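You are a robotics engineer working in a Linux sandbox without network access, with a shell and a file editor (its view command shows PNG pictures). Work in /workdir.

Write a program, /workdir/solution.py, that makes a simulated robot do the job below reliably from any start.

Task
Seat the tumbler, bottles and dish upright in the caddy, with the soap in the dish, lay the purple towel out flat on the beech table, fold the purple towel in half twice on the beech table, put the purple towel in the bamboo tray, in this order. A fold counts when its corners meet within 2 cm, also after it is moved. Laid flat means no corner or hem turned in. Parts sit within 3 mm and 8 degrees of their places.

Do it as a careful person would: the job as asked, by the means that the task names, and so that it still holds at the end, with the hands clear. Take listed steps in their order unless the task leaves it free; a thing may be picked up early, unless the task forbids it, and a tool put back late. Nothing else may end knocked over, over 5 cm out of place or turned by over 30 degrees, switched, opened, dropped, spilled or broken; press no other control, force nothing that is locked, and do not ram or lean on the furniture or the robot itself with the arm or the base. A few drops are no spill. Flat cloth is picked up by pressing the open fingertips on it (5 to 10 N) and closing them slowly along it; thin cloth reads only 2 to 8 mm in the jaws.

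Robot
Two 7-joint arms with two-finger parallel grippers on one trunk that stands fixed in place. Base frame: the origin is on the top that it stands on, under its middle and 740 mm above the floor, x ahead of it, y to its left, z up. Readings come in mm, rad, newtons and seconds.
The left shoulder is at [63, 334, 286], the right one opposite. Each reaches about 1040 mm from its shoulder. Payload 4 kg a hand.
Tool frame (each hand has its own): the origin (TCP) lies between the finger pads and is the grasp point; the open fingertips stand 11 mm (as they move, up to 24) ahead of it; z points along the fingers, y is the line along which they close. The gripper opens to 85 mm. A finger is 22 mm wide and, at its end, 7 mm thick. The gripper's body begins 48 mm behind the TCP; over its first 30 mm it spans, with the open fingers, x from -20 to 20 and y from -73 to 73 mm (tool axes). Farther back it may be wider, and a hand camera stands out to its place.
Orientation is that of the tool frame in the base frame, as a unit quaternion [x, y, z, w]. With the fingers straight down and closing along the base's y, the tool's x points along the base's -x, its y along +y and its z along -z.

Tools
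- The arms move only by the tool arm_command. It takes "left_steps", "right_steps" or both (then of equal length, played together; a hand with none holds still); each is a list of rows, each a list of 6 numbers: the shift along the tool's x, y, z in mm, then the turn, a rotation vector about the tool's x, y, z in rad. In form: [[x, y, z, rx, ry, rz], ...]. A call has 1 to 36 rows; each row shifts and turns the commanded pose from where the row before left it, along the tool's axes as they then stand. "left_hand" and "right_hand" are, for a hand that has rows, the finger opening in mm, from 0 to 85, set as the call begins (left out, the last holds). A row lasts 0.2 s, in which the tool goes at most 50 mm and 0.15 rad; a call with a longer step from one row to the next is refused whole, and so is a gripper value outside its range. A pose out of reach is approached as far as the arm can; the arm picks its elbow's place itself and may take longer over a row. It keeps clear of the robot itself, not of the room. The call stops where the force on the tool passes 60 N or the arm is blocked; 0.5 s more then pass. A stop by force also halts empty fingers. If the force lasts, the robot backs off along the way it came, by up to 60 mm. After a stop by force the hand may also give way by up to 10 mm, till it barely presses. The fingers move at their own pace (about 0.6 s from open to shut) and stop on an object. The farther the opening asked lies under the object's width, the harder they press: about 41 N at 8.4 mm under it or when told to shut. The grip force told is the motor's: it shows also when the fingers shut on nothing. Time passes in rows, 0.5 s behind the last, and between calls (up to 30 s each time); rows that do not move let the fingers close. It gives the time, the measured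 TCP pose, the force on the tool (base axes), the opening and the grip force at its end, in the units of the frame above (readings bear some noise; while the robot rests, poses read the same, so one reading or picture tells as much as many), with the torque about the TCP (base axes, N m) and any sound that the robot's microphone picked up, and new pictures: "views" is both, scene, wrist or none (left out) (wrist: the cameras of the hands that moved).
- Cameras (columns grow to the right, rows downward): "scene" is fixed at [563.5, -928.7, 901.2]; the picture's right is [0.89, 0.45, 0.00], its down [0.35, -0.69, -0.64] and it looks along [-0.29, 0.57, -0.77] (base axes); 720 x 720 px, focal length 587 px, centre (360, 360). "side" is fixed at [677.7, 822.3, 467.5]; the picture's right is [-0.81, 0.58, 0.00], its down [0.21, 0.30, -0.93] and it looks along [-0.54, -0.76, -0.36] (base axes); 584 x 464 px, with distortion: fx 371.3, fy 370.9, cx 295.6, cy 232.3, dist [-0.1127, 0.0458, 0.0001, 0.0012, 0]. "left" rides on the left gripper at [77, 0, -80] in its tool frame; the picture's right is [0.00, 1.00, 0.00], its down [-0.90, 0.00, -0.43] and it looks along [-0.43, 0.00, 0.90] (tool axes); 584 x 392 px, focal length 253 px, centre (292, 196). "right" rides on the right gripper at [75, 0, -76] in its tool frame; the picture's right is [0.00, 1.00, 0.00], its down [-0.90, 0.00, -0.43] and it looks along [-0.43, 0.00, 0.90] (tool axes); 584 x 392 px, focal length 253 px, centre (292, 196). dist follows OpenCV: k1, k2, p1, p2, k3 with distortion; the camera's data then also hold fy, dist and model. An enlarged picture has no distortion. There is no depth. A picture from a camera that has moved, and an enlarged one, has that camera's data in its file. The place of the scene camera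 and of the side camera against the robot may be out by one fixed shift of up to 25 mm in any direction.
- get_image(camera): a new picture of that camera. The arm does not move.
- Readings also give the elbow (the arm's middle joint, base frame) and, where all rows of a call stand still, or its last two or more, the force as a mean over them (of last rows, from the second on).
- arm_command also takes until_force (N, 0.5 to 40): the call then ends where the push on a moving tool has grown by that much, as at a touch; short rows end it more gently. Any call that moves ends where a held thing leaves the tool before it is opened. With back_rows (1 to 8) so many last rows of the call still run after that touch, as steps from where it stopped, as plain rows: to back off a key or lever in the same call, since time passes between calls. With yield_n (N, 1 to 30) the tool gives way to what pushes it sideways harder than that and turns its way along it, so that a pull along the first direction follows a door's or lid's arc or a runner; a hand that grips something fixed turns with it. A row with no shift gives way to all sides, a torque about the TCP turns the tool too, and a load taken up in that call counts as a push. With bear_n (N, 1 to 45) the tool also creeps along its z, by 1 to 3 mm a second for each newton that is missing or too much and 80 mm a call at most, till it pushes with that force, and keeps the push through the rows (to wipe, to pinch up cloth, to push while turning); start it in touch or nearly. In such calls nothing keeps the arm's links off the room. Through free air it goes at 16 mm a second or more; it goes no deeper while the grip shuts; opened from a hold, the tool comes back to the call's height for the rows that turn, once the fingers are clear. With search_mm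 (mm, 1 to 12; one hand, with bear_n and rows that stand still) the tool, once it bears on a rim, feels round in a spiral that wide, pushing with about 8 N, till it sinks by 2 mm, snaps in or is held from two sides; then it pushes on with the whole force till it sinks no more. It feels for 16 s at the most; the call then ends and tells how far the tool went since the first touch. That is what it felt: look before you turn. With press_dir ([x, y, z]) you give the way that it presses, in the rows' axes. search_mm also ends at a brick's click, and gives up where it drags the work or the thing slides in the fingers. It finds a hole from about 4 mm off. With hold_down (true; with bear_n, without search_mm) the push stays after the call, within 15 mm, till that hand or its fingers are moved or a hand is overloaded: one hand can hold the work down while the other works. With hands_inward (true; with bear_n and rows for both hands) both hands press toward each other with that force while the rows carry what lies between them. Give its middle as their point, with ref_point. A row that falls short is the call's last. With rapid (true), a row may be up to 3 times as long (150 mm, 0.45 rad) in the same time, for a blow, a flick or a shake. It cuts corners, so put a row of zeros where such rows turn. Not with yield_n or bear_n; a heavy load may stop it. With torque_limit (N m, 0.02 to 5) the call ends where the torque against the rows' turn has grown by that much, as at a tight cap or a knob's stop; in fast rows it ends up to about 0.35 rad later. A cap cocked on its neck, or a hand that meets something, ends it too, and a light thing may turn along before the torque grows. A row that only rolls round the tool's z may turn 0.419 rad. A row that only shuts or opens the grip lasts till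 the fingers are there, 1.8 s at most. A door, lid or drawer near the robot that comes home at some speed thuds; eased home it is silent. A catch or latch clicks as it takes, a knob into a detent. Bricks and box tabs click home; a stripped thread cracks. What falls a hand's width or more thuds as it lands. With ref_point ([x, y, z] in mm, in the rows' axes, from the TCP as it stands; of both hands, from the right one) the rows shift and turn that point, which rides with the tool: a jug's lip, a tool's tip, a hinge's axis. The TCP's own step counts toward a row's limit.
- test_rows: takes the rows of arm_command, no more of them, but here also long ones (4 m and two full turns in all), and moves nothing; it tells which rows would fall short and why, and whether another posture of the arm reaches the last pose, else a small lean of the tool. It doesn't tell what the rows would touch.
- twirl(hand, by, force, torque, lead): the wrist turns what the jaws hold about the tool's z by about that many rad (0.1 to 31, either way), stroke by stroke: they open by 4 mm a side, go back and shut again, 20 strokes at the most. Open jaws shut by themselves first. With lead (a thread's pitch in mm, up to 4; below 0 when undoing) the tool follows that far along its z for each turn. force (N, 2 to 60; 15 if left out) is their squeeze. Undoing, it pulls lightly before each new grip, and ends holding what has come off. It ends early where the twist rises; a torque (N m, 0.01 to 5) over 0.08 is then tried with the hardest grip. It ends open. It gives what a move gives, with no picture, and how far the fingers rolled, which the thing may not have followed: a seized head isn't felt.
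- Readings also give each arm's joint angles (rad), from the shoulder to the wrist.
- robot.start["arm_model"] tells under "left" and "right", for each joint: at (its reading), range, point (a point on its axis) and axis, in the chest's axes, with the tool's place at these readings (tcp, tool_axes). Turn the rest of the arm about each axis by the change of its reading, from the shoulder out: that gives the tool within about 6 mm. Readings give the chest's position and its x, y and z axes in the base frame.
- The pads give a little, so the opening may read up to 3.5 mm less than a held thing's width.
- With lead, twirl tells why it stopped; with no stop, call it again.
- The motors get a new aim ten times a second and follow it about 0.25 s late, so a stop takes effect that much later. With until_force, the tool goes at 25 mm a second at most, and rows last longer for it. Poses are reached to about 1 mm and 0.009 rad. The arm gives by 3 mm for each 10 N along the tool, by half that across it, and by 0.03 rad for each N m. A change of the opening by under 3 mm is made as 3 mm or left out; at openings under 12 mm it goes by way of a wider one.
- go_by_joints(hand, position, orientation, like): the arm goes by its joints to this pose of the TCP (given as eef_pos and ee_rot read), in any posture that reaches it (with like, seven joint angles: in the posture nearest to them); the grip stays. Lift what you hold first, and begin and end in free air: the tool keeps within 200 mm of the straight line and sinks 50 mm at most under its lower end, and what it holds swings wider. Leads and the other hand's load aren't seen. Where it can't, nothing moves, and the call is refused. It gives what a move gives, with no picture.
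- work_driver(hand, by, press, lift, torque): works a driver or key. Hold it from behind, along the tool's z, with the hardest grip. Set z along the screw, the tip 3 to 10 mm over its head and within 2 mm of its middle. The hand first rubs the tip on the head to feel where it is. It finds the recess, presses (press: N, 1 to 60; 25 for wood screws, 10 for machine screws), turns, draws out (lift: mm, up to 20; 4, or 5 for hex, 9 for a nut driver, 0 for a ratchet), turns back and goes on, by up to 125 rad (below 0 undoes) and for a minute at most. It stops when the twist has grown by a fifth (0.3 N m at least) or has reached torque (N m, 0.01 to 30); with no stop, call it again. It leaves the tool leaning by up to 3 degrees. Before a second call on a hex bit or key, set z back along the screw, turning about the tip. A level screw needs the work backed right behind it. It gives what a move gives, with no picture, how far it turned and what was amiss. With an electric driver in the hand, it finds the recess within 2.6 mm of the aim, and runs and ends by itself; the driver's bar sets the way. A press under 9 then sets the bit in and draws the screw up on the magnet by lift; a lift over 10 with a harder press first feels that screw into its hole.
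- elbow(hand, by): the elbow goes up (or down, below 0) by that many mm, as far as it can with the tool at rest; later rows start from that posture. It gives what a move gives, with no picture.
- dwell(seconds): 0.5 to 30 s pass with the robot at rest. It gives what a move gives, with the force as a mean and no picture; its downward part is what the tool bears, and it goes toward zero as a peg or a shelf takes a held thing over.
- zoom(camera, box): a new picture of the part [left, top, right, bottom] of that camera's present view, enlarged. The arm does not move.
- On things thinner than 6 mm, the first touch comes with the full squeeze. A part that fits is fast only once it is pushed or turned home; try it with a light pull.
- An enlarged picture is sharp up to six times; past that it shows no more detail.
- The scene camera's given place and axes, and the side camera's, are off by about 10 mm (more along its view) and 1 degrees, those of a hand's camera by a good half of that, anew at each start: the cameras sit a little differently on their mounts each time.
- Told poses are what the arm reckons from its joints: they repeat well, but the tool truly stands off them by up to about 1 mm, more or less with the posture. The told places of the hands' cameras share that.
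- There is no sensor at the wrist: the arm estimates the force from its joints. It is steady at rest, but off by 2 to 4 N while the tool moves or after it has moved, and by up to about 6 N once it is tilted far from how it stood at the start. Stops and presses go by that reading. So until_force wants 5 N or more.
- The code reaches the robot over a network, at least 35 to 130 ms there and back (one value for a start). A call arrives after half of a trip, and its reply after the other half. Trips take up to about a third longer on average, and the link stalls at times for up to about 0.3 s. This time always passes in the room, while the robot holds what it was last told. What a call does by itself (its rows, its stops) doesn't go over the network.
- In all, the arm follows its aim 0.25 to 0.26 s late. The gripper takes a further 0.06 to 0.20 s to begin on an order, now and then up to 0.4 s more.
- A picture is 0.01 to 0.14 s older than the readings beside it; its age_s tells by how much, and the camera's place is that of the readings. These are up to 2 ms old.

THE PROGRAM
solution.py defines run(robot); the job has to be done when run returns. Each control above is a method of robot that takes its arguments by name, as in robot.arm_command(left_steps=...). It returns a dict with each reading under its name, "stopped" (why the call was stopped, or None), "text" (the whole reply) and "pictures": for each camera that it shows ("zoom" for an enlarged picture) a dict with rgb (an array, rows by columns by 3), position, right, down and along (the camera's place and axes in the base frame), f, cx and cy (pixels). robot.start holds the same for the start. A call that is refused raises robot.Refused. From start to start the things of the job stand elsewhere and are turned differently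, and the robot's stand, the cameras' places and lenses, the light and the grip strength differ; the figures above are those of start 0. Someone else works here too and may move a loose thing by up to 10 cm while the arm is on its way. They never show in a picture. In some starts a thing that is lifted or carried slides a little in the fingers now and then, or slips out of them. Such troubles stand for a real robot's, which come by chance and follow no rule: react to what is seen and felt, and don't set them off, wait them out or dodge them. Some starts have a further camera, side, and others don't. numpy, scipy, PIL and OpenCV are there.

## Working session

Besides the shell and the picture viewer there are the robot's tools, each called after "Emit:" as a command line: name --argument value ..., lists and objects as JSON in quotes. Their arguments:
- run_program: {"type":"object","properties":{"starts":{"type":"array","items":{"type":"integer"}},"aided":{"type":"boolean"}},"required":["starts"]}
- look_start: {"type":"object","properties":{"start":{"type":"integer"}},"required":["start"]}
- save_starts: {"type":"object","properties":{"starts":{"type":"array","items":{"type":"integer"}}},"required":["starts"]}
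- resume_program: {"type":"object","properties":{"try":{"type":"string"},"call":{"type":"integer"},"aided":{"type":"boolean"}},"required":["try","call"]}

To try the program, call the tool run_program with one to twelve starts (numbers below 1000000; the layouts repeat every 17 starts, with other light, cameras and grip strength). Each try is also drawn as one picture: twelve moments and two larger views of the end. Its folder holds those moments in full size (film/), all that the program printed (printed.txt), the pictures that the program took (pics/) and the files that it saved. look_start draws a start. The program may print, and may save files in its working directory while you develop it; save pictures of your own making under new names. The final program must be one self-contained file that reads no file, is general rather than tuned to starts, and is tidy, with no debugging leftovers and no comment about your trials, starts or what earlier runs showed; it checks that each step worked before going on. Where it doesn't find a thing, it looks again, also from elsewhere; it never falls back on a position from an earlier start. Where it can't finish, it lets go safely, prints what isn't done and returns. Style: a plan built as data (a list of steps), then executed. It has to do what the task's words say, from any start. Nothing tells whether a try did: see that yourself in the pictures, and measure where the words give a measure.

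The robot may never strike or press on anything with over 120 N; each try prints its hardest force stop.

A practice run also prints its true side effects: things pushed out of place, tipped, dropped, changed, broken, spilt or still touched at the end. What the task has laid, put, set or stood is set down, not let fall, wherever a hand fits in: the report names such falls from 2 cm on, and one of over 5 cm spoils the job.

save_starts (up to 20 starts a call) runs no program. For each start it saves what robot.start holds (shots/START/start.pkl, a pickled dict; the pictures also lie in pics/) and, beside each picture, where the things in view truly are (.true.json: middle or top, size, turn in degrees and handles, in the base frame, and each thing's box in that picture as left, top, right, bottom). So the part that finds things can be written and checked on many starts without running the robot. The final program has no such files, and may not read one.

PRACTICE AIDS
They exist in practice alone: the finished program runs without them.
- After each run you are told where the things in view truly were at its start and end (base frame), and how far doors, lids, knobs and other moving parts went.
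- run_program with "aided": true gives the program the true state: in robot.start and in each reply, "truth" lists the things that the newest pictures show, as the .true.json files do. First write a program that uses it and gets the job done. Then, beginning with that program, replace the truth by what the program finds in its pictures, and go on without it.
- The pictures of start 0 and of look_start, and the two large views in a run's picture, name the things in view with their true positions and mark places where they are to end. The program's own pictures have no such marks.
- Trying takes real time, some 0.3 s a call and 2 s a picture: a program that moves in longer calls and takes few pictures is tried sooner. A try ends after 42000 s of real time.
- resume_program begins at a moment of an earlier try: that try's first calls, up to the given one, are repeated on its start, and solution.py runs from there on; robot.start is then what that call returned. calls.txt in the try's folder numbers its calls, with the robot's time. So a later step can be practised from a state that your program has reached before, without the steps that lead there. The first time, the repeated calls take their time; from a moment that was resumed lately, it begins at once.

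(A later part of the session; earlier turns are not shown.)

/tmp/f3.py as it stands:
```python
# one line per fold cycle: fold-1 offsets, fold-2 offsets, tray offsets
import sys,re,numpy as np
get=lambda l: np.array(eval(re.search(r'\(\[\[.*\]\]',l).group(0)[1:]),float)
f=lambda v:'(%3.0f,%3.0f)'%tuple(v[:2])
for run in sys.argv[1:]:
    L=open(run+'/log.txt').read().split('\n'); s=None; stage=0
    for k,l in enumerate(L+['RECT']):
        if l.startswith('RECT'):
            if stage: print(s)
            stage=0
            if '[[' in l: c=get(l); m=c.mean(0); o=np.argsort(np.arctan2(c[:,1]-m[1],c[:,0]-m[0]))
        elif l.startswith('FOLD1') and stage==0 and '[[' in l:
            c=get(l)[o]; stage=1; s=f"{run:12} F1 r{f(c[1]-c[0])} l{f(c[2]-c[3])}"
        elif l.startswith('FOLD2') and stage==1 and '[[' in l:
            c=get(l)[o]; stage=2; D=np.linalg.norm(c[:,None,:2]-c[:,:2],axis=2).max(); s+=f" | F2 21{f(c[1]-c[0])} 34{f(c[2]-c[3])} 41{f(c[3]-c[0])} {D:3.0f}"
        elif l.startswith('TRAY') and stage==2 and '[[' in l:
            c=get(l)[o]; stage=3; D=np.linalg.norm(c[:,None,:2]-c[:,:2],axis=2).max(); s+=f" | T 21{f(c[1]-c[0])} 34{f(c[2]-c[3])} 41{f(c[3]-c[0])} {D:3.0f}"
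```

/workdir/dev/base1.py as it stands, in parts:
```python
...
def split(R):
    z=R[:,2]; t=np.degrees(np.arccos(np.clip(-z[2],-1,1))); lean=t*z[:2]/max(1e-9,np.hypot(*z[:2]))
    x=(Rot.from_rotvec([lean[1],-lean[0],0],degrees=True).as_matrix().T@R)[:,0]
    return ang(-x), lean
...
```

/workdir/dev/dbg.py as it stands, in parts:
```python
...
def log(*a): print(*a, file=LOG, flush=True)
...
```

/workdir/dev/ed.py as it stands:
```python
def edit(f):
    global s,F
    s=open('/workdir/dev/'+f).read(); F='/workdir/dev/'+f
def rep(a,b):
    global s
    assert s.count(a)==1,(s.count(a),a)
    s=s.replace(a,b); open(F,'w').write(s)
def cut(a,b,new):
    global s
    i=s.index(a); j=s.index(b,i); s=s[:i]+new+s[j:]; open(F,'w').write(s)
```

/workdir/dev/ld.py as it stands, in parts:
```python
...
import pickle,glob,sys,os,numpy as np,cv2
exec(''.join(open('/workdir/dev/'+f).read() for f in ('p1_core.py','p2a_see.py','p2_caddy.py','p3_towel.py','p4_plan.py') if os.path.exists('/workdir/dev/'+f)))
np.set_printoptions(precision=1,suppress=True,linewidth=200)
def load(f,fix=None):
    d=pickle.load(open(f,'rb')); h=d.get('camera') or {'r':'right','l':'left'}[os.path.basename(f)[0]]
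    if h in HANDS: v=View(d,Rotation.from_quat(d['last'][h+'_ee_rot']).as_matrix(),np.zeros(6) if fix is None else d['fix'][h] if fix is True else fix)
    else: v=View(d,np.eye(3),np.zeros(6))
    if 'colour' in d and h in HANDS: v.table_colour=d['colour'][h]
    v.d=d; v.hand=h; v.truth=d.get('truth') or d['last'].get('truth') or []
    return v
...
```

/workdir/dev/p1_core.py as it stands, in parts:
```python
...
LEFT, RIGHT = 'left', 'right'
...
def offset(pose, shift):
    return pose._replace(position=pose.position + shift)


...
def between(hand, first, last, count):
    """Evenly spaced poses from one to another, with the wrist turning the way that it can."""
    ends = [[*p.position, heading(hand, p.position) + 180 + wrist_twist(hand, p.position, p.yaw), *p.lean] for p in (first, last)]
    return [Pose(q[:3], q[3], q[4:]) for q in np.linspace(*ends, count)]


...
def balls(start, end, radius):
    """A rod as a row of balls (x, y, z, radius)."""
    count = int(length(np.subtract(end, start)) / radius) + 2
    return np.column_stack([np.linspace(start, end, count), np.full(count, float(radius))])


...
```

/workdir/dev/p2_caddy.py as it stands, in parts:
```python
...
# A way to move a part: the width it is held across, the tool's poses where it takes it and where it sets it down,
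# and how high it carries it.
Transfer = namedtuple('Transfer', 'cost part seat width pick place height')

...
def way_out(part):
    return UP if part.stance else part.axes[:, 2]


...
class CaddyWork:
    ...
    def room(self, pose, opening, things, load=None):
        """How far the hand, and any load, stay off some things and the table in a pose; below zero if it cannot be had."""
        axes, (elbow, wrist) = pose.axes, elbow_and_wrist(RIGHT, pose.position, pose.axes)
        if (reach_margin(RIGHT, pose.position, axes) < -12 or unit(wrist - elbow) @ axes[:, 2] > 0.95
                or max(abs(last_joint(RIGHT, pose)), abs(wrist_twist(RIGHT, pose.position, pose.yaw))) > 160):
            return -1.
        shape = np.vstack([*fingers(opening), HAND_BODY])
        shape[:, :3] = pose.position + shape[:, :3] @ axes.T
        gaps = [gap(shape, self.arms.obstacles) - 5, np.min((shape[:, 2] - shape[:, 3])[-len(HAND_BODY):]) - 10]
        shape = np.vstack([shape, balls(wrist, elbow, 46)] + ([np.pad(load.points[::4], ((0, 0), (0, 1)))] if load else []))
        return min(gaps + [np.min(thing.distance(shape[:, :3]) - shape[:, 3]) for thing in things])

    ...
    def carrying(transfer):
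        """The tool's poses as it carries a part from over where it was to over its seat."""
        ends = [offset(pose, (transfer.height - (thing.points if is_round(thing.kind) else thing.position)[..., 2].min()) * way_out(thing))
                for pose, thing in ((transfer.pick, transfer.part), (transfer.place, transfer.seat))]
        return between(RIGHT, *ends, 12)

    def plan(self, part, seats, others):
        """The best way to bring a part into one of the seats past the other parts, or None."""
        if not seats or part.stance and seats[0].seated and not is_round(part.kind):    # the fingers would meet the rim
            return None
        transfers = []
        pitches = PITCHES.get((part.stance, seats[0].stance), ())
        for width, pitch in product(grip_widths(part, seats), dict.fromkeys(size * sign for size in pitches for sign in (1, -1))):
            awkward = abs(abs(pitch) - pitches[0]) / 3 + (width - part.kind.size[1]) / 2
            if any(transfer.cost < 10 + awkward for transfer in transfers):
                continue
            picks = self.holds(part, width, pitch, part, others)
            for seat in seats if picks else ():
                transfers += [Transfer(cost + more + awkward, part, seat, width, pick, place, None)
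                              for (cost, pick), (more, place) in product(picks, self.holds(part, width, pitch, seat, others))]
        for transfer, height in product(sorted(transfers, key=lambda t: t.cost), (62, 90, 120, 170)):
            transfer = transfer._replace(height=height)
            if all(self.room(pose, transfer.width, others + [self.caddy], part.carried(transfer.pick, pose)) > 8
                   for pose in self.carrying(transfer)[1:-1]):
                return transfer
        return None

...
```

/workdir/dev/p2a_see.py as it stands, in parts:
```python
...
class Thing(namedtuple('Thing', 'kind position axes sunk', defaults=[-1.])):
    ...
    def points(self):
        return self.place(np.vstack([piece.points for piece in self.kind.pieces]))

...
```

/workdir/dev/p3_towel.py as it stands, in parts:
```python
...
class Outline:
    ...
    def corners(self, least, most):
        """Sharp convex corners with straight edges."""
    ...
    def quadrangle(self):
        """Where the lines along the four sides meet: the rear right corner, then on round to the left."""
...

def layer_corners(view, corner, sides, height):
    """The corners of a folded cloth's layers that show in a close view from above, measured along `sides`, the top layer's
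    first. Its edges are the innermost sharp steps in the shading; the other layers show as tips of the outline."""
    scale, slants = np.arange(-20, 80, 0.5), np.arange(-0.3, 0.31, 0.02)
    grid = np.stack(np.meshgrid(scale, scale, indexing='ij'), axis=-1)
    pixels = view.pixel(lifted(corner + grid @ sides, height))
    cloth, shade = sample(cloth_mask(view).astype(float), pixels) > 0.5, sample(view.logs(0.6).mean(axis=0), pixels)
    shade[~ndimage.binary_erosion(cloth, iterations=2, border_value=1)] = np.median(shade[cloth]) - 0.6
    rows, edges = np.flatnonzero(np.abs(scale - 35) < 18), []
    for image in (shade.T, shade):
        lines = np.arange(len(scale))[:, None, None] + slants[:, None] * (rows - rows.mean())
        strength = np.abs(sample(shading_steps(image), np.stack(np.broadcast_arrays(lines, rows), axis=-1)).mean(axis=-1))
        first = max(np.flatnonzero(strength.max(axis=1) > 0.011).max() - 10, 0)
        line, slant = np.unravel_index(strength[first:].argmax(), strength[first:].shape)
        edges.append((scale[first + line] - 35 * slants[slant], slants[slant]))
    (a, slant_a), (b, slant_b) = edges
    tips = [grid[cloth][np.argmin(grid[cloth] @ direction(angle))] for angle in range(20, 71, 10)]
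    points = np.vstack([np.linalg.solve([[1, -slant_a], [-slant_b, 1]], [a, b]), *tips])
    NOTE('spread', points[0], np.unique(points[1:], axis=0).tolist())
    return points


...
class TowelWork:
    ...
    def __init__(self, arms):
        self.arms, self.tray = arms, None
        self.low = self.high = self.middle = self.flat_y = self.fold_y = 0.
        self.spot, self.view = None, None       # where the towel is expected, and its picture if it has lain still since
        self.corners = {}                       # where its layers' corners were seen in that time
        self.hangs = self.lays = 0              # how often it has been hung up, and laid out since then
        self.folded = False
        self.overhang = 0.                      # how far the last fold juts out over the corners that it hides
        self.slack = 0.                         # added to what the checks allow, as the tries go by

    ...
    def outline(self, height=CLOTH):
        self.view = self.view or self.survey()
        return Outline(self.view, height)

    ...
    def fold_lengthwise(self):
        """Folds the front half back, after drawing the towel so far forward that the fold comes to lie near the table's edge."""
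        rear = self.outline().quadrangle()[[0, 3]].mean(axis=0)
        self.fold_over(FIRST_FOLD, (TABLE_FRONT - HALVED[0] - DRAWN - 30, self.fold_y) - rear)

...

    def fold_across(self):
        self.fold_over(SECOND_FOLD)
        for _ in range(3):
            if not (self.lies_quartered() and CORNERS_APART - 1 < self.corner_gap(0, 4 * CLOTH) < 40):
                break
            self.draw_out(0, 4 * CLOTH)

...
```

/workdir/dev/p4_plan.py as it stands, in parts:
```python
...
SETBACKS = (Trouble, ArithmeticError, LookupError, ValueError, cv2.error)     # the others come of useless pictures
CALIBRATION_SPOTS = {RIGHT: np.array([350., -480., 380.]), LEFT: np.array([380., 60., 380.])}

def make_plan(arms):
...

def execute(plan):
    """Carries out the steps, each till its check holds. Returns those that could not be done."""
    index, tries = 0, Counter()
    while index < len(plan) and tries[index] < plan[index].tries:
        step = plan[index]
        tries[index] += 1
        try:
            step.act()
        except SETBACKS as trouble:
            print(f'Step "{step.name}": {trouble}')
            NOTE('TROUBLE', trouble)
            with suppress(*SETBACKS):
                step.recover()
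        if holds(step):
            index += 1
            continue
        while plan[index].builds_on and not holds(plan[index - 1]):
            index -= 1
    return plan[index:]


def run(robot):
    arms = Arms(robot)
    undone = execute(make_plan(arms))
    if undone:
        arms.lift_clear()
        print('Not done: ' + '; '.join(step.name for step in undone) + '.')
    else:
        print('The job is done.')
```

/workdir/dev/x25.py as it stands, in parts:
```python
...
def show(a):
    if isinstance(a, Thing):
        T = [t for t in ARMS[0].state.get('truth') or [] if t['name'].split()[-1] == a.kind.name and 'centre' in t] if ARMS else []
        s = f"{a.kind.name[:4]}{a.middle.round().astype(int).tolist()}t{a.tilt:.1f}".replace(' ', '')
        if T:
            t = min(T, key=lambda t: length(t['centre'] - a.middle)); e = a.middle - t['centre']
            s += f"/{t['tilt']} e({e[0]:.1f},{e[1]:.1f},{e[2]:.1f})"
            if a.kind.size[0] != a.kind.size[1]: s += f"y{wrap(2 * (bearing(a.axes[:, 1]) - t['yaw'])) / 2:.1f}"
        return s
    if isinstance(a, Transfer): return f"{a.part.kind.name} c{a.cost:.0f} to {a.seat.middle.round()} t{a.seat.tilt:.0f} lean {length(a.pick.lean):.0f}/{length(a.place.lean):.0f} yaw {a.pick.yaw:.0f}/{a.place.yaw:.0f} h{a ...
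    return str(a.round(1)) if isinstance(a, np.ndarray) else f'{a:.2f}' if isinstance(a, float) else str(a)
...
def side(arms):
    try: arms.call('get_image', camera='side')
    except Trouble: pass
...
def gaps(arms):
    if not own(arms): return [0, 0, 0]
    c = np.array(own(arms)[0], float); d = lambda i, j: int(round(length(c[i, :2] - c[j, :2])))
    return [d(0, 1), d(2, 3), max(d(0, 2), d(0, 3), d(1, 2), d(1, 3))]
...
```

```bash
cd /workdir; cat > /tmp/f6.py <<'E'
import sys,re,numpy as np
get=lambda l: np.array(eval(re.search(r'\(\[\[.*\]\]',l).group(0)[1:]),float)
arr=lambda l:[np.array(x.split(),float) for x in re.findall(r'\[([-\d. ]+)\]',l)]
for run in sys.argv[1:]:
    L=open(run+'/log.txt').read().split('\n')
    for k,l in enumerate(L):
        if l.startswith('STEP fold the towel in half again'):
            e=next((j for j in range(k,len(L)) if L[j].startswith('FOLD2')),None)
            if not e or '[[' not in L[e]: continue
            c=get(L[e]); c=c[np.argsort(c[:,2])]
            oh=[x for x in L[k:e] if '# overhang' in x]; sp=[x for x in L[k:e] if '# spread' in x]; s1=[x for x in L[k-8:k] if '# spread' in x]
            print(run[5:], 'F1', s1[-1][11:] if s1 else '', '\n    F2 overhang',arr(oh[0])[1] if oh else '', 'true',c[2:,:2].min(0)-c[:2,:2].min(0), 'rel',(c[:,:2]-c[:,:2].min(0)).astype(int).tolist(), sp[-1][11:] if sp else '')
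            t=next((j for j in range(e,min(e+50,len(L))) if L[j].startswith('TRAY')),None)
            if t:
                o=np.argsort(get(L[e])[:,2]); c=get(L[t])[o]; sp=[x for x in L[e:t] if '# spread' in x]
                print('    T rel',(c[:,:2]-c[:,:2].min(0)).astype(int).tolist(), sp[-1][11:] if sp else '', L[t][:10], L[t].split(')',1)[1])
E
python3 /tmp/f6.py runs/038_start*
```

```text
038_start1 F1  [8.  4.1] [[1.5, 16.5], [8.5, 4.0]] 
    F2 overhang [-5.8  4. ] true [-6. -1.] rel [[6, 9], [11, 1], [0, 0], [2, 14]]  [ 2.4 14. ] [[1.5, 1.5], [2.0, 1.0]]
    T rel [[1, 2], [9, 2], [0, 0], [3, 9]]  [ 1.  10.5] [[-0.5, 3.5], [0.5, 2.5]] TRAY True   [8, 9, 9] [np.float64(8.0)]
038_start11 F1  [15.7  5. ] [[2.0, 8.0], [2.5, 7.0], [3.0, 6.5]] 
    F2 overhang [-7.   2.1] true [-4.  1.] rel [[4, 4], [19, 0], [5, 1], [0, 15]]  [ 2.8 14.4] [[6.0, 1.0], [7.0, 0.0]]
    T rel [[12, 7], [24, 2], [13, 0], [0, 16]]  [ 2.7 17.8] [[2.5, 19.5], [15.5, 3.5], [16.0, 3.0]] TRAY False  [13, 21, 28] [np.float64(21.3)]
038_start3 F1  [ 5.  10.9] [[0.0, 9.5], [6.0, 5.5]] 
    F2 overhang [-6.4 -9.2] true [ -9. -10.] rel [[9, 16], [16, 10], [0, 0], [11, 9]]  [ 7.8 12. ] [[-5.5, 3.0], [-5.0, 2.5]]
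    T rel [[29, 0], [17, 38], [0, 34], [4, 40]]  TRAY False  [7, 40, 47] []
038_start40 F1  [6.  3.2] [[-1.5, 17.5], [-1.0, 16.5], [6.5, 4.0], [7.5, 3.5]] 
    F2 overhang [-4.8  6.4] true [1. 2.] rel [[0, 13], [9, 0], [1, 2], [2, 17]]  [ 1.7 16.3] [[1.5, 2.0], [2.0, 1.5], [3.0, 1.0]]
    T rel [[4, 4], [10, 2], [2, 0], [0, 12]]  [ 4.  20.7] [[4.5, 7.0], [5.5, 6.0], [6.5, 5.5]] TRAY True   [6, 12, 14] [np.float64(15.4)]
038_start44 F1  [12.   8.2] [[1.5, 10.5], [2.0, 9.5], [2.5, 9.0]] 
    F2 overhang [-7.   1.8] true [-5. -5.] rel [[5, 6], [14, 5], [4, 0], [0, 15]]  [ 3. 18.] [[3.5, 3.0], [4.0, 2.5], [5.0, 2.0]]
    T rel [[7, 4], [17, 1], [7, 0], [0, 15]]  [ 4.  21.1] [[3.0, 21.0], [10.0, 6.5], [11.0, 5.5]] TRAY True   [10, 17, 22] [np.float64(17.4)]
```

```bash
cd /workdir; for r in 023_start24 027_start43 028_start12 038_start1; do f=$(ls runs/$r/*.py 2>/dev/null | head -1); echo $r $f; [ -n "$f" ] && grep -h '^FIRST_FOLD\|^SECOND_FOLD' $f; done; grep -H '^FIRST_FOLD\|^SECOND_FOLD' dev/old/p3_x2[3-9].py | cut -c1-170; python3 /tmp/f3.py runs/023_start* runs/027_start* runs/028_start* | cut -c1-150;  python3 /tmp/f5.py runs/028_start* runs/038_start*
```

```text
023_start24 runs/023_start24/solution.py
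FIRST_FOLD = Fold(1, (1, 2), (0, 3), 60, ((22, 16), (22, -16)), ((61, 3), (58, -21)), (0.96, 0.85, 0.9, 0.8, 0.8, 1))
SECOND_FOLD = Fold(2, (2, 3), (1, 0), STACK_OPENING, ((28, 28), (28, -16)), ((73.5, 34), (73.5, -9)), (0.96, 0.92, 0.9, 0.93, 0.97, 1))
027_start43 runs/027_start43/solution.py
FIRST_FOLD = Fold(1, (1, 2), (0, 3), 60, ((22, 16), (22, -16)), ((61, -2.5), (58, -21.5)), (0.96, 0.85, 0.9, 0.8, 0.8, 1))
SECOND_FOLD = Fold(2, (2, 3), (1, 0), STACK_OPENING, ((28, 28), (28, -16)), ((73.5, 34), (73.5, -9)), (0.96, 0.92, 0.9, 0.93, 0.97, 1))
028_start12 runs/028_start12/solution.py
FIRST_FOLD = Fold(1, (1, 2), (0, 3), 60, 0, ((24.5, 16), (24.5, -16)), ((68, 5), (60, -18)), (0.96, 0.85, 0.9, 0.8, 0.8, 1))
SECOND_FOLD = Fold(2, (2, 3), (1, 0), 80, 36, ((28, 28), (28, -16)), ((73.5, 34), (73.5, -9)), (0.96, 0.92, 0.9, 0.93, 0.97, 1))
038_start1 runs/038_start1/solution.py
FIRST_FOLD = Fold(1, (1, 2), (0, 3), 60, ((24.5, 16), (24.5, -16)), ((69, 2), (62, -19)), (0.96, 0.85, 0.9, 0.8, 0.8, 1))
SECOND_FOLD = Fold(2, (2, 3), (1, 0), STACK_OPENING, ((28, 28), (28, -16)), ((73.5, 34), (73.5, -9)), (0.96, 0.92, 0.9, 0.93, 0.97, 1))
dev/old/p3_x23.py:FIRST_FOLD = Fold(1, (1, 2), (0, 3), 60, ((22, 16), (22, -16)), ((61, 3), (58, -21)), (0.96, 0.85, 0.9, 0.8, 0.8, 1))
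dev/old/p3_x23.py:SECOND_FOLD = Fold(2, (2, 3), (1, 0), STACK_OPENING, ((28, 28), (28, -16)), ((73.5, 34), (73.5, -9)), (0.96, 0.92, 0.9, 0.93, 0.97, 1))
dev/old/p3_x25.py:FIRST_FOLD = Fold(1, (1, 2), (0, 3), 60, ((22, 16), (22, -16)), ((61, -2.5), (58, -21.5)), (0.96, 0.85, 0.9, 0.8, 0.8, 1))
dev/old/p3_x25.py:SECOND_FOLD = Fold(2, (2, 3), (1, 0), STACK_OPENING, ((28, 28), (28, -16)), ((73.5, 34), (73.5, -9)), (0.96, 0.92, 0.9, 0.93, 0.97, 1))
dev/old/p3_x27.py:FIRST_FOLD = Fold(1, (1, 2), (0, 3), 60, ((24.5, 16), (24.5, -16)), ((69, 4), (62, -18)), (0.96, 0.85, 0.9, 0.8, 0.8, 1))
dev/old/p3_x27.py:SECOND_FOLD = Fold(2, (2, 3), (1, 0), STACK_OPENING, ((28, 28), (28, -16)), ((73.5, 34), (73.5, -9)), (0.96, 0.92, 0.9, 0.93, 0.97, 1))
runs/023_start23 F1 r( 18,-13) l(-11,-19)
runs/023_start24 F1 r( -1,-12) l( -3,-17) | F2 21( -2, -7) 34(  0,-19) 41( -1, 12)  19 | T 21(  0, -2) 34(  5,-22) 41( -4, 19)  23
runs/023_start24 F1 r(  3, -6) l(  3,-11) | F2 21(  4, -7) 34( -4,-16) 41(  1,  6)  16 | T 21(  7, -2) 34( -2,-13) 41(  1, 11)  14
runs/023_start25 F1 r(  1, -9) l( -7,-12)
runs/023_start26 F1 r( -4, -6) l( -6, -8) | F2 21( -5, -3) 34( -8,-21) 41(  0, 16)  22 | T 21( -5,  1) 34( -6,-16) 41( -1, 15)  17
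runs/023_start26 F1 r(  7,-13) l( -2,-22)
runs/023_start27 F1 r( -3,-10) l( -3,-19)
runs/023_start28 F1 r(  2,-10) l( -3,-17) | F2 21(  3,-10) 34(  0,-14) 41( -1,  3)  14 | T 21(  3, -2) 34(  3,-17) 41( -1, 13)  17
runs/027_start18 F1 r( -8,-15) l(-10,-20)
runs/027_start41 F1 r( 10,-10) l( 16,-12) | F2 21(  6,-11) 34(  4,-22) 41( -1, 12)  24
runs/027_start42 F1 r( -5,-10) l( -7,-17)
runs/027_start43 F1 r( -4,-11) l( -6,-15) | F2 21( -2, -9) 34( -4,-19) 41(  0,  9)  19 | T 21( -1, -2) 34( -1,-19) 41( -1, 15)  19
runs/028_start12 F1 r(  1, -3) l( -1, -9) | F2 21(  2, -5) 34(  3, -9) 41( -8,-17)  26 | T 21( -5,-13) 34( 13,-10) 41(-19,-25)  36
runs/028_start13 F1 r( -8, -2) l( -3, -4) | F2 21(-10, -2) 34( -2,-26) 41(-14, 20)  26 | T 21( -8, -5) 34(  2,-25) 41(-12, 19)  25
runs/028_start14 F1 r(  3,-11) l( -4,-16) | F2 21(  3, -8) 34(  2,-16) 41(  6,-29)  46
runs/028_start15 F1 r(  6, -8) l( -5,-14) | F2 21(  6, -8) 34(  1,-10) 41( -4, -9)  19 | T 21(  3, -4) 34(  2,-16) 41( -6,  1)  16
runs/028_start16 F1 r( -2, -3) l( -3, -4) | F2 21( -2, -4) 34( -1,-29) 41( -2, 16)  29 | T 21( -4,  2) 34(  3,-32) 41( -7, 27)  32
runs/028_start5 F1 r( -5, -5) l(-10, -5) | F2 21( -4, -6) 34(-12,-23) 41(  6,  3)  26 | T 21(-10,  7) 34( -4,-20) 41( -6, 12)  20
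028_12  |R pin( 23,-15) trk( -4, -0) mv(  0,  0) laid(  2,-10) end(-64, -9) res(  1, -3) |L pin( 19, 16) trk( -4, -0) mv( -1,  0) laid(  2,  8) end(-57, 13) res( -1, -9) span 264>268
028_13  |R pin( 22,-14) trk( -7,  2) mv( -4,  4) laid(  2,-14) end(-74, -5) res( -8, -2) |L pin( 23, 18) trk(  0,  0) mv(  0,  0) laid(  3, 11) end(-63, 17) res( -3, -4) span 264>269
028_14  |R pin( 23,-16) trk( -7, -0) mv( -1,  1) laid(  2,-14) end(-60,-15) res(  3,-11) |L pin( 21, 18) trk( -1, -0) mv( -4, -3) laid(  1,  9) end(-67,  3) res( -4,-16) span 261>269
028_15  |R pin( 20,-16) trk( -6,  1) mv(  0,  1) laid(  1,-15) end(-57,-14) res(  6, -8) |L pin( 24, 14) trk( -6,  1) mv(  0,  0) laid(  2,  7) end(-59,  5) res( -5,-14) span 265>271
028_16  |R pin( 21,-17) trk( -6,  1) mv( -1,  1) laid(  1,-16) end(-64,-14) res( -2, -3) |L pin( 26, 14) trk( -5,  1) mv(  0, -1) laid(  2, 14) end(-61, 10) res( -3, -4) span 264>269
028_5   |R pin( 26,-16) trk( -8,  2) mv(  0,  0) laid(  7,-15) end(-66,-14) res( -5, -5) |L pin( 24, 17) trk( -5,  2) mv( -2, -2) laid(  2, 13) end(-67, 12) res(-10, -5) span 263>267
038_1   |R pin( 22,-16) trk( -8,  0) mv(  0,  0) laid(  1,-12) end(-57,-13) res(  6,-11) |L pin( 23, 16) trk( -4, -1) mv( -2, -1) laid(  2, 11) end(-65,  9) res( -5,-14) span 263>271
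038_11  |R pin( 18,-14) trk( -3,  0) mv(  0, -1) laid(  1, -3) end(-52, -6) res( 14, -3) |L pin( 23, 15) trk( -2, -2) mv( -1,  0) laid(  2, 11) end(-58, 14) res(  3,-10) span 267>270
038_11  |R pin( 23,-15) trk( -3, -1) mv( -1,  0) laid(  2, -9) end(-58,-10) res(  9, -6) |L pin( 20, 13) trk( -0, -2) mv( -4, -3) laid(  3, 17) end(-74,  0) res( -8,-19) span 266>269
038_3   |R pin( 20,-12) trk( -7, -1) mv( -2,  1) laid(  2, -7) end(-66, -9) res( -1, -8) |L pin( 21, 18) trk( -2,  0) mv( -2, -1) laid(  2, 10) end(-91, -4) res(-28,-25) span 265>270
038_3   |R pin( 22,-10) trk( -7,  0) mv(  0,  0) laid(  2, -3) end(-56, -6) res(  7, -4) |L pin( 20, 18) trk( -1, -0) mv( -2, -1) laid(  3, 20) end(-72,  7) res( -9,-12) span 266>273
038_40  |R pin( 22,-17) trk( -3,  0) mv(  0,  0) laid(  2,-14) end(-58,-16) res(  9,-13) |L pin( 23, 15) trk( -3,  0) mv( -1, -1) laid(  2, 11) end(-66,  6) res( -7,-15) span 264>270
038_44  |R pin( 23,-15) trk( -6,  1) mv(  0,  0) laid(  2, -8) end(-53, -8) res( 10, -2) |L pin( 22, 17) trk( -4, -2) mv( -1,  0) laid(  1,  8) end(-60,  9) res(  1,-11) span 264>271
```

```bash
cd /workdir; diff <(sed -n '/# ---- folding/,/def fold_lengthwise/p' runs/028_start12/solution.py) <(sed -n '/# ---- folding/,/def fold_lengthwise/p' runs/038_start1/solution.py); for r in 028_start13 028_start16 028_start5 028_start15 038_start44 038_start40 038_start1 038_start11; do echo $r; awk '/^RECT True/{f=1} /^FOLD1/{if(f)exit} f' runs/$r/log.txt | grep -E '_fold_over t|brush_open t' | cut -c1-150; done; python3 /tmp/f5.py runs/023_start* runs/027_start* | cut -c1-80
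```

```text
9,10c9
<         points, goals = near + np.dot(fold.grips, (way, line)) + fold.slide * way, far + np.dot(fold.aims, (-way, line))
<         drawn = pull + (fold.slide - DRAWN) * way
---
>         points, goals, drawn = near + np.dot(fold.grips, (way, line)), far + np.dot(fold.aims, (-way, line)), pull - DRAWN * way
18c17
<         self.take(plan, opening=fold.opening, force=PINCH_FORCE + fold.layers - 1, slide=np.r_[fold.slide * way, 0])
---
>         self.take(plan, opening=fold.opening, force=PINCH_FORCE + fold.layers - 1)
24a24
>         self.overhang = np.inf
25a26,28
>         laid = self.outline(1.5 * height + 2).quadrangle()[fold.far, :]
>         NOTE('overhang', *(laid - moved(far)))
>         self.overhang = length(laid - moved(far))[fold.layers - 1:].max()
028_start13
088_fold_lengthwise_fold_over t215 L[345, 74, 49]w9.3F6 R[347, -195, 47]w6.4F5 ([[349,-209,28],[283,-200,3],[285,95,3],[348,85,41]],0.5)  
089_fold_over_brush_open t218 L[344, 73, 49]w60.0F2 R[346, -194, 48]w60.0F1 ([[336,-198,36],[281,-199,3],[285,95,3],[321,84,43]],0.5)  
090_fold_over_brush_open t219 L[378, 76, 81]w60.0F2 R[380, -198, 80]w60.0F2 ([[336,-198,36],[281,-199,3],[285,95,3],[320,83,43]],0.5)  
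092_fold_over_brush_open t221 L[377, 76, 81]w0.0F2 R[380, -198, 80]w0.0F2 ([[336,-198,36],[281,-199,3],[285,95,3],[320,83,43]],0.5)  
093_fold_over_brush_open t225 L[259, 76, 41]w0.0F1 R[262, -192, 42]w0.0F1 ([[273,-200,9],[281,-198,3],[285,95,3],[282,91,9]],0.51)  
028_start16
108_fold_lengthwise_fold_over t235 L[342, 76, 46]w5.9F5 R[350, -193, 46]w5.1F5 ([[351,-209,22],[288,-205,3],[284,91,5],[344,90,39]],0.51)  
109_fold_over_brush_open t238 L[342, 75, 46]w59.9F3 R[349, -192, 47]w59.9F2 ([[334,-202,44],[288,-204,3],[284,90,5],[321,85,45]],0.51)  
110_fold_over_brush_open t239 L[376, 78, 80]w59.9F1 R[383, -196, 81]w59.9F1 ([[286,-207,15],[288,-204,3],[284,90,3],[281,87,12]],0.52)  
112_fold_over_brush_open t240 L[376, 78, 80]w0.0F1 R[383, -196, 81]w0.0F1 ([[286,-207,15],[288,-204,3],[284,90,3],[281,87,12]],0.52)  
113_fold_over_brush_open t245 L[256, 76, 42]w0.0F2 R[266, -191, 42]w0.0F1 ([[286,-207,15],[288,-204,3],[284,90,3],[281,86,12]],0.52)  
028_start5
110_fold_lengthwise_fold_over t245 L[336, 73, 47]w6.5F7 R[347, -194, 47]w10.9F3 ([[354,-209,24],[286,-203,3],[281,92,3],[338,86,32]],0.51)  
111_fold_over_brush_open t247 L[336, 73, 48]w60.4F2 R[347, -194, 47]w60.4F2 ([[344,-204,34],[286,-203,3],[279,90,3],[327,85,36]],0.51)  
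112_fold_over_brush_open t249 L[369, 77, 80]w60.4F3 R[380, -196, 80]w60.4F1 ([[343,-204,34],[286,-203,3],[279,90,3],[328,85,36]],0.51)  
114_fold_over_brush_open t250 L[369, 77, 80]w0.0F3 R[380, -196, 80]w0.0F1 ([[343,-204,34],[286,-203,3],[279,90,3],[328,85,36]],0.51)  
115_fold_over_brush_open t255 L[251, 71, 42]w0.0F1 R[263, -195, 42]w0.0F2 ([[281,-208,11],[286,-203,3],[279,90,3],[269,85,7]],0.51)  
028_start15
093_fold_lengthwise_fold_over t231 L[343, 70, 47]w6.5F2 R[352, -201, 45]w6.1F3 ([[353,-216,21],[289,-208,3],[289,89,5],[345,77,41]],0.51)  
094_fold_over_brush_open t233 L[343, 71, 46]w60.1F2 R[352, -203, 45]w59.8F1 ([[347,-214,33],[289,-208,3],[289,89,6],[316,70,45]],0.51)  
095_fold_over_brush_open t234 L[376, 71, 82]w60.1F1 R[385, -203, 83]w59.8F1 ([[347,-214,33],[289,-208,3],[289,89,6],[320,70,45]],0.51)  
097_fold_over_brush_open t236 L[376, 71, 81]w0.0F2 R[385, -203, 82]w0.0F1 ([[347,-214,33],[289,-208,3],[289,89,6],[320,70,45]],0.51)  
098_fold_over_brush_open t240 L[259, 71, 43]w0.0F1 R[267, -202, 42]w0.0F1 ([[295,-215,16],[289,-207,3],[289,89,3],[284,75,8]],0.51)  
038_start44
224_fold_lengthwise_fold_over t458 L[340, 69, 46]w6.5F4 R[360, -201, 46]w4.3F2 ([[362,-209,28],[297,-207,3],[280,89,7],[341,77,35]],0.52)  
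225_fold_over_brush_open t459 L[339, 70, 46]w60.1F2 R[361, -201, 46]w60.5F2 ([[342,-199,35],[297,-207,3],[280,89,8],[319,70,45]],0.52)  
226_fold_over_brush_open t462 L[372, 71, 81]w60.1F3 R[393, -201, 82]w60.5F2 ([[307,-209,17],[297,-207,3],[279,89,4],[280,78,14]],0.52)  
228_fold_over_brush_open t463 L[372, 71, 81]w0.0F3 R[393, -201, 82]w0.0F2 ([[307,-209,17],[297,-207,3],[279,89,4],[280,78,14]],0.52)  
229_fold_over_brush_open t468 L[254, 69, 42]w0.0F2 R[277, -203, 42]w0.0F3 ([[307,-209,18],[297,-207,3],[279,89,4],[280,78,14]],0.52)  
038_start40
243_fold_lengthwise_fold_over t476 L[343, 64, 47]w5.9F5 R[353, -206, 46]w5.9F5 ([[355,-220,40],[286,-209,3],[285,86,3],[345,75,37]],0.52)  
244_fold_over_brush_open t479 L[342, 62, 47]w59.9F2 R[353, -205, 47]w60.8F1 ([[343,-217,42],[286,-209,3],[285,86,3],[321,68,43]],0.52)  
245_fold_over_brush_open t480 L[377, 67, 81]w59.9F1 R[385, -208, 81]w60.8F2 ([[346,-217,41],[286,-209,3],[285,86,3],[320,68,43]],0.52)  
247_fold_over_brush_open t482 L[376, 67, 81]w0.0F1 R[385, -208, 81]w0.0F2 ([[346,-217,41],[286,-209,3],[285,86,3],[320,68,43]],0.52)  
248_fold_over_brush_open t486 L[257, 63, 42]w0.0F2 R[269, -204, 42]w0.0F0 ([[295,-222,10],[286,-209,3],[284,85,3],[277,70,8]],0.53)  
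038_start1
277_fold_lengthwise_fold_over t527 L[350, 71, 47]w5.5F6 R[353, -200, 46]w6.8F3 ([[354,-212,32],[290,-202,3],[292,95,7],[352,82,36]],0.51)  
278_fold_over_brush_open t530 L[350, 70, 47]w60.4F1 R[352, -199, 47]w60.4F0 ([[337,-202,46],[290,-202,3],[290,94,7],[327,65,50]],0.51)  
279_fold_over_brush_open t532 L[383, 74, 81]w60.4F1 R[385, -203, 80]w60.4F2 ([[296,-213,12],[290,-202,3],[290,94,5],[285,80,10]],0.51)  
281_fold_over_brush_open t533 L[384, 73, 81]w0.0F1 R[385, -203, 81]w0.0F2 ([[296,-213,12],[290,-202,3],[290,94,5],[285,80,10]],0.51)  
282_fold_over_brush_open t537 L[265, 70, 41]w0.0F2 R[268, -197, 42]w0.0F1 ([[296,-213,12],[290,-202,3],[290,94,5],[285,80,10]],0.51)  
038_start11
248_fold_lengthwise_fold_over t514 L[349, 76, 46]w6.7F2 R[353, -194, 45]w4.3F3 ([[354,-197,36],[287,-197,3],[289,100,7],[351,87,32]],0.52)  
249_fold_over_brush_open t516 L[349, 77, 45]w60.5F1 R[354, -195, 46]w60.5F1 ([[331,-197,42],[287,-197,3],[289,100,7],[328,79,49]],0.52)  
250_fold_over_brush_open t517 L[382, 76, 82]w60.5F3 R[386, -195, 82]w60.5F2 ([[301,-200,8],[287,-197,3],[288,100,4],[291,90,12]],0.52)  
252_fold_over_brush_open t519 L[382, 76, 82]w0.0F3 R[386, -195, 82]w0.0F2 ([[301,-200,8],[287,-197,3],[288,100,4],[291,90,12]],0.52)  
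253_fold_over_brush_open t523 L[264, 80, 42]w0.0F2 R[270, -192, 43]w0.0F2 ([[301,-200,9],[287,-197,3],[288,100,4],[291,90,12]],0.52)  
023_23  |R pin( 17,-14) trk( -5,  0) mv( -3,  2) laid(  0, -4) end(-41,-13) res(
023_24  |R pin( 21,-19) trk( -4,  2) mv( -1,  1) laid(  1,-20) end(-60,-17) res(
023_24  |R pin( 17,-19) trk( -7,  2) mv(  0,  0) laid(  1,-13) end(-51,-10) res(
023_25  |R pin( 21,-13) trk( -3,  2) mv( -2,  1) laid(  2, -9) end(-58,-12) res(
023_26  |R pin( 18,-14) trk( -6,  0) mv( -2,  1) laid(  1,-13) end(-60, -5) res(
023_26  |R pin( 20,-18) trk( -3,  3) mv( -1,  0) laid(  2,-14) end(-54,-20) res(
023_27  |R pin( 20,-13) trk( -7,  0) mv( -2,  1) laid(  3,-15) end(-58,-12) res(
023_28  |R pin( 20,-15) trk( -5,  0) mv(  0,  0) laid(  2,-12) end(-55,-17) res(
027_18  |R pin( 20,-19) trk( -6, -0) mv( -5,  3) laid(  3,-18) end(-69,-12) res(
027_41  |R pin( 17,-17) trk( -0,  6) mv(  0,  0) laid(  2,-15) end(-50,-17) res(
027_42  |R pin( 20,-16) trk( -4,  2) mv( -1,  1) laid(  3,-12) end(-62,-10) res(
027_43  |R pin( 19,-16) trk( -4,  1) mv( -1,  1) laid(  3,-18) end(-63,-11) res(
```

```bash
cd /workdir; cp dev/p3_towel.py dev/old/p3_x38.py; cp dev/p2_caddy.py dev/old/p2_x38.py; cat > /tmp/e1.py <<'E'
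exec(open('/workdir/dev/ed.py').read())
edit('p3_towel.py')
rep("((69, 2), (62, -19))","((64, 2), (62, -19))")
rep("((73.5, 34), (73.5, -9))","((73.5, 32), (73.5, -11))")
rep('''def layer_corners(view, corner, sides, height):
    """The corners of a folded cloth's layers that show in a close view from above, measured along `sides`, the top layer's
    first. Its edges are the innermost sharp steps in the shading; the other layers show as tips of the outline."""''',
'''def layer_corners(view, corner, sides, height, stagger):
    """The corners of a folded cloth's layers in a close view from above, measured along `sides`, the top layer's first.
    Its edges are the innermost sharp steps in the shading; other layers show as tips of the outline, and a hidden one
    is taken to end `stagger` short of them along the first side."""''')
rep("[a, b]), *tips])","[a, b]), *tips, tips[3] + (stagger, 0)])")
rep("layer_corners(view, corner, sides, height)\n","layer_corners(view, corner, sides, height, self.stagger)\n")
rep('''        self.slack = 0.                         # added''','''        self.stagger = 0.                       # how far apart the corners were that the second fold covers
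        self.slack = 0.                         # added''')
rep('''        rear = self.outline().quadrangle()[[0, 3]].mean(axis=0)
''','''        rear, self.stagger = self.outline().quadrangle()[[0, 3]].mean(axis=0), 0.
''')
rep('''    def fold_across(self):
''','''    def fold_across(self):
        """Folds the left half onto the right, and draws the top layer out if it falls short."""
        self.stagger = np.ptp(self.corners[0][:-1, 0])
''')
edit('p2_caddy.py')
rep("# and how high it carries it.\nTransfer = namedtuple('Transfer', 'cost part seat width pick place height')",
    "# and how high over these it carries it: as low as it can.\nTransfer = namedtuple('Transfer', 'cost part seat width pick place lifts')\nLIFTS = sorted(product((30, 60, 90, 120, 170), (45, 75, 105, 155)), key=sum)")
cut("        ends = [offset(pose, (transfer.height","        return between(RIGHT, *ends, 12)","""        ends = zip((transfer.pick, transfer.place), (transfer.part, transfer.seat), transfer.lifts)
""")
rep("        return between(RIGHT, *ends, 12)","        return between(RIGHT, *(offset(pose, lift * way_out(thing)) for pose, thing, lift in ends), 12)")
rep("""        for transfer, height in product(sorted(transfers, key=lambda t: t.cost), (62, 90, 120, 170)):
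            transfer = transfer._replace(height=height)""","""        for transfer, lifts in product(sorted(transfers, key=lambda t: t.cost), LIFTS):
            transfer = transfer._replace(lifts=lifts)""")
rep("""        shape = np.vstack([shape, balls(wrist, elbow, 46)] + ([np.pad(load.points[::4], ((0, 0), (0, 1)))] if load else []))
""","""        shape = np.vstack([shape, balls(wrist, elbow, 46)])
        if load:
            gaps.append(load.points[:, 2].min() - 12)
            shape = np.vstack([shape, np.pad(load.points[::4], ((0, 0), (0, 1)))])
""")
edit('dbg.py')
rep("h{a.height}","h{a.lifts}")
edit('p4_plan.py')
rep("CALIBRATION_SPOTS =","TIME_LIMIT = 1600.\nCALIBRATION_SPOTS =")
rep("def execute(plan):","def execute(plan, clock):")
rep("plan[index].tries:","plan[index].tries and clock() < TIME_LIMIT:")
rep("execute(make_plan(arms))","execute(make_plan(arms), lambda: arms.state['time'])")
E
cat dev/ed.py; python3 /tmp/e1.py; grep -n -A6 'def carrying' dev/p2_caddy.py; grep -n 'height' dev/p2_caddy.py | head -20
```

```text
def edit(f):
    global s,F
    s=open('/workdir/dev/'+f).read(); F='/workdir/dev/'+f
def rep(a,b):
    global s
    assert s.count(a)==1,(s.count(a),a)
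    s=s.replace(a,b); open(F,'w').write(s)
def cut(a,b,new):
    global s
    i=s.index(a); j=s.index(b,i); s=s[:i]+new+s[j:]; open(F,'w').write(s)
319:    def carrying(transfer):
320-        """The tool's poses as it carries a part from over where it was to over its seat."""
321-        ends = zip((transfer.pick, transfer.place), (transfer.part, transfer.seat), transfer.lifts)
322-        return between(RIGHT, *(offset(pose, lift * way_out(thing)) for pose, thing, lift in ends), 12)
323-
324-    def plan(self, part, seats, others):
325-        """The best way to bring a part into one of the seats past the other parts, or None."""
86:    def view_from(self, spot, height, yaw, points=None):
88:        self.go(self.arms.reachable(RIGHT, (*spot, height), yaw, lean=max(0, 320 - length(inward)) / 5 * unit(inward)))
94:    def look_at(self, points, heights=(LOOK_HEIGHT, LOOK_HEIGHT)):
100:        return [self.view_from(spot, height, facing + 180, points) for spot, height in zip(spots, heights)]Traceback (most recent call last):
  File "/tmp/e1.py", line 40, in <module>
    rep("h{a.height}","h{a.lifts}")
    ~~~^^^^^^^^^^^^^^^^^^^^^^^^^^^^
  File "<string>", line 6, in rep
AssertionError: (0, 'h{a.height}')
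```

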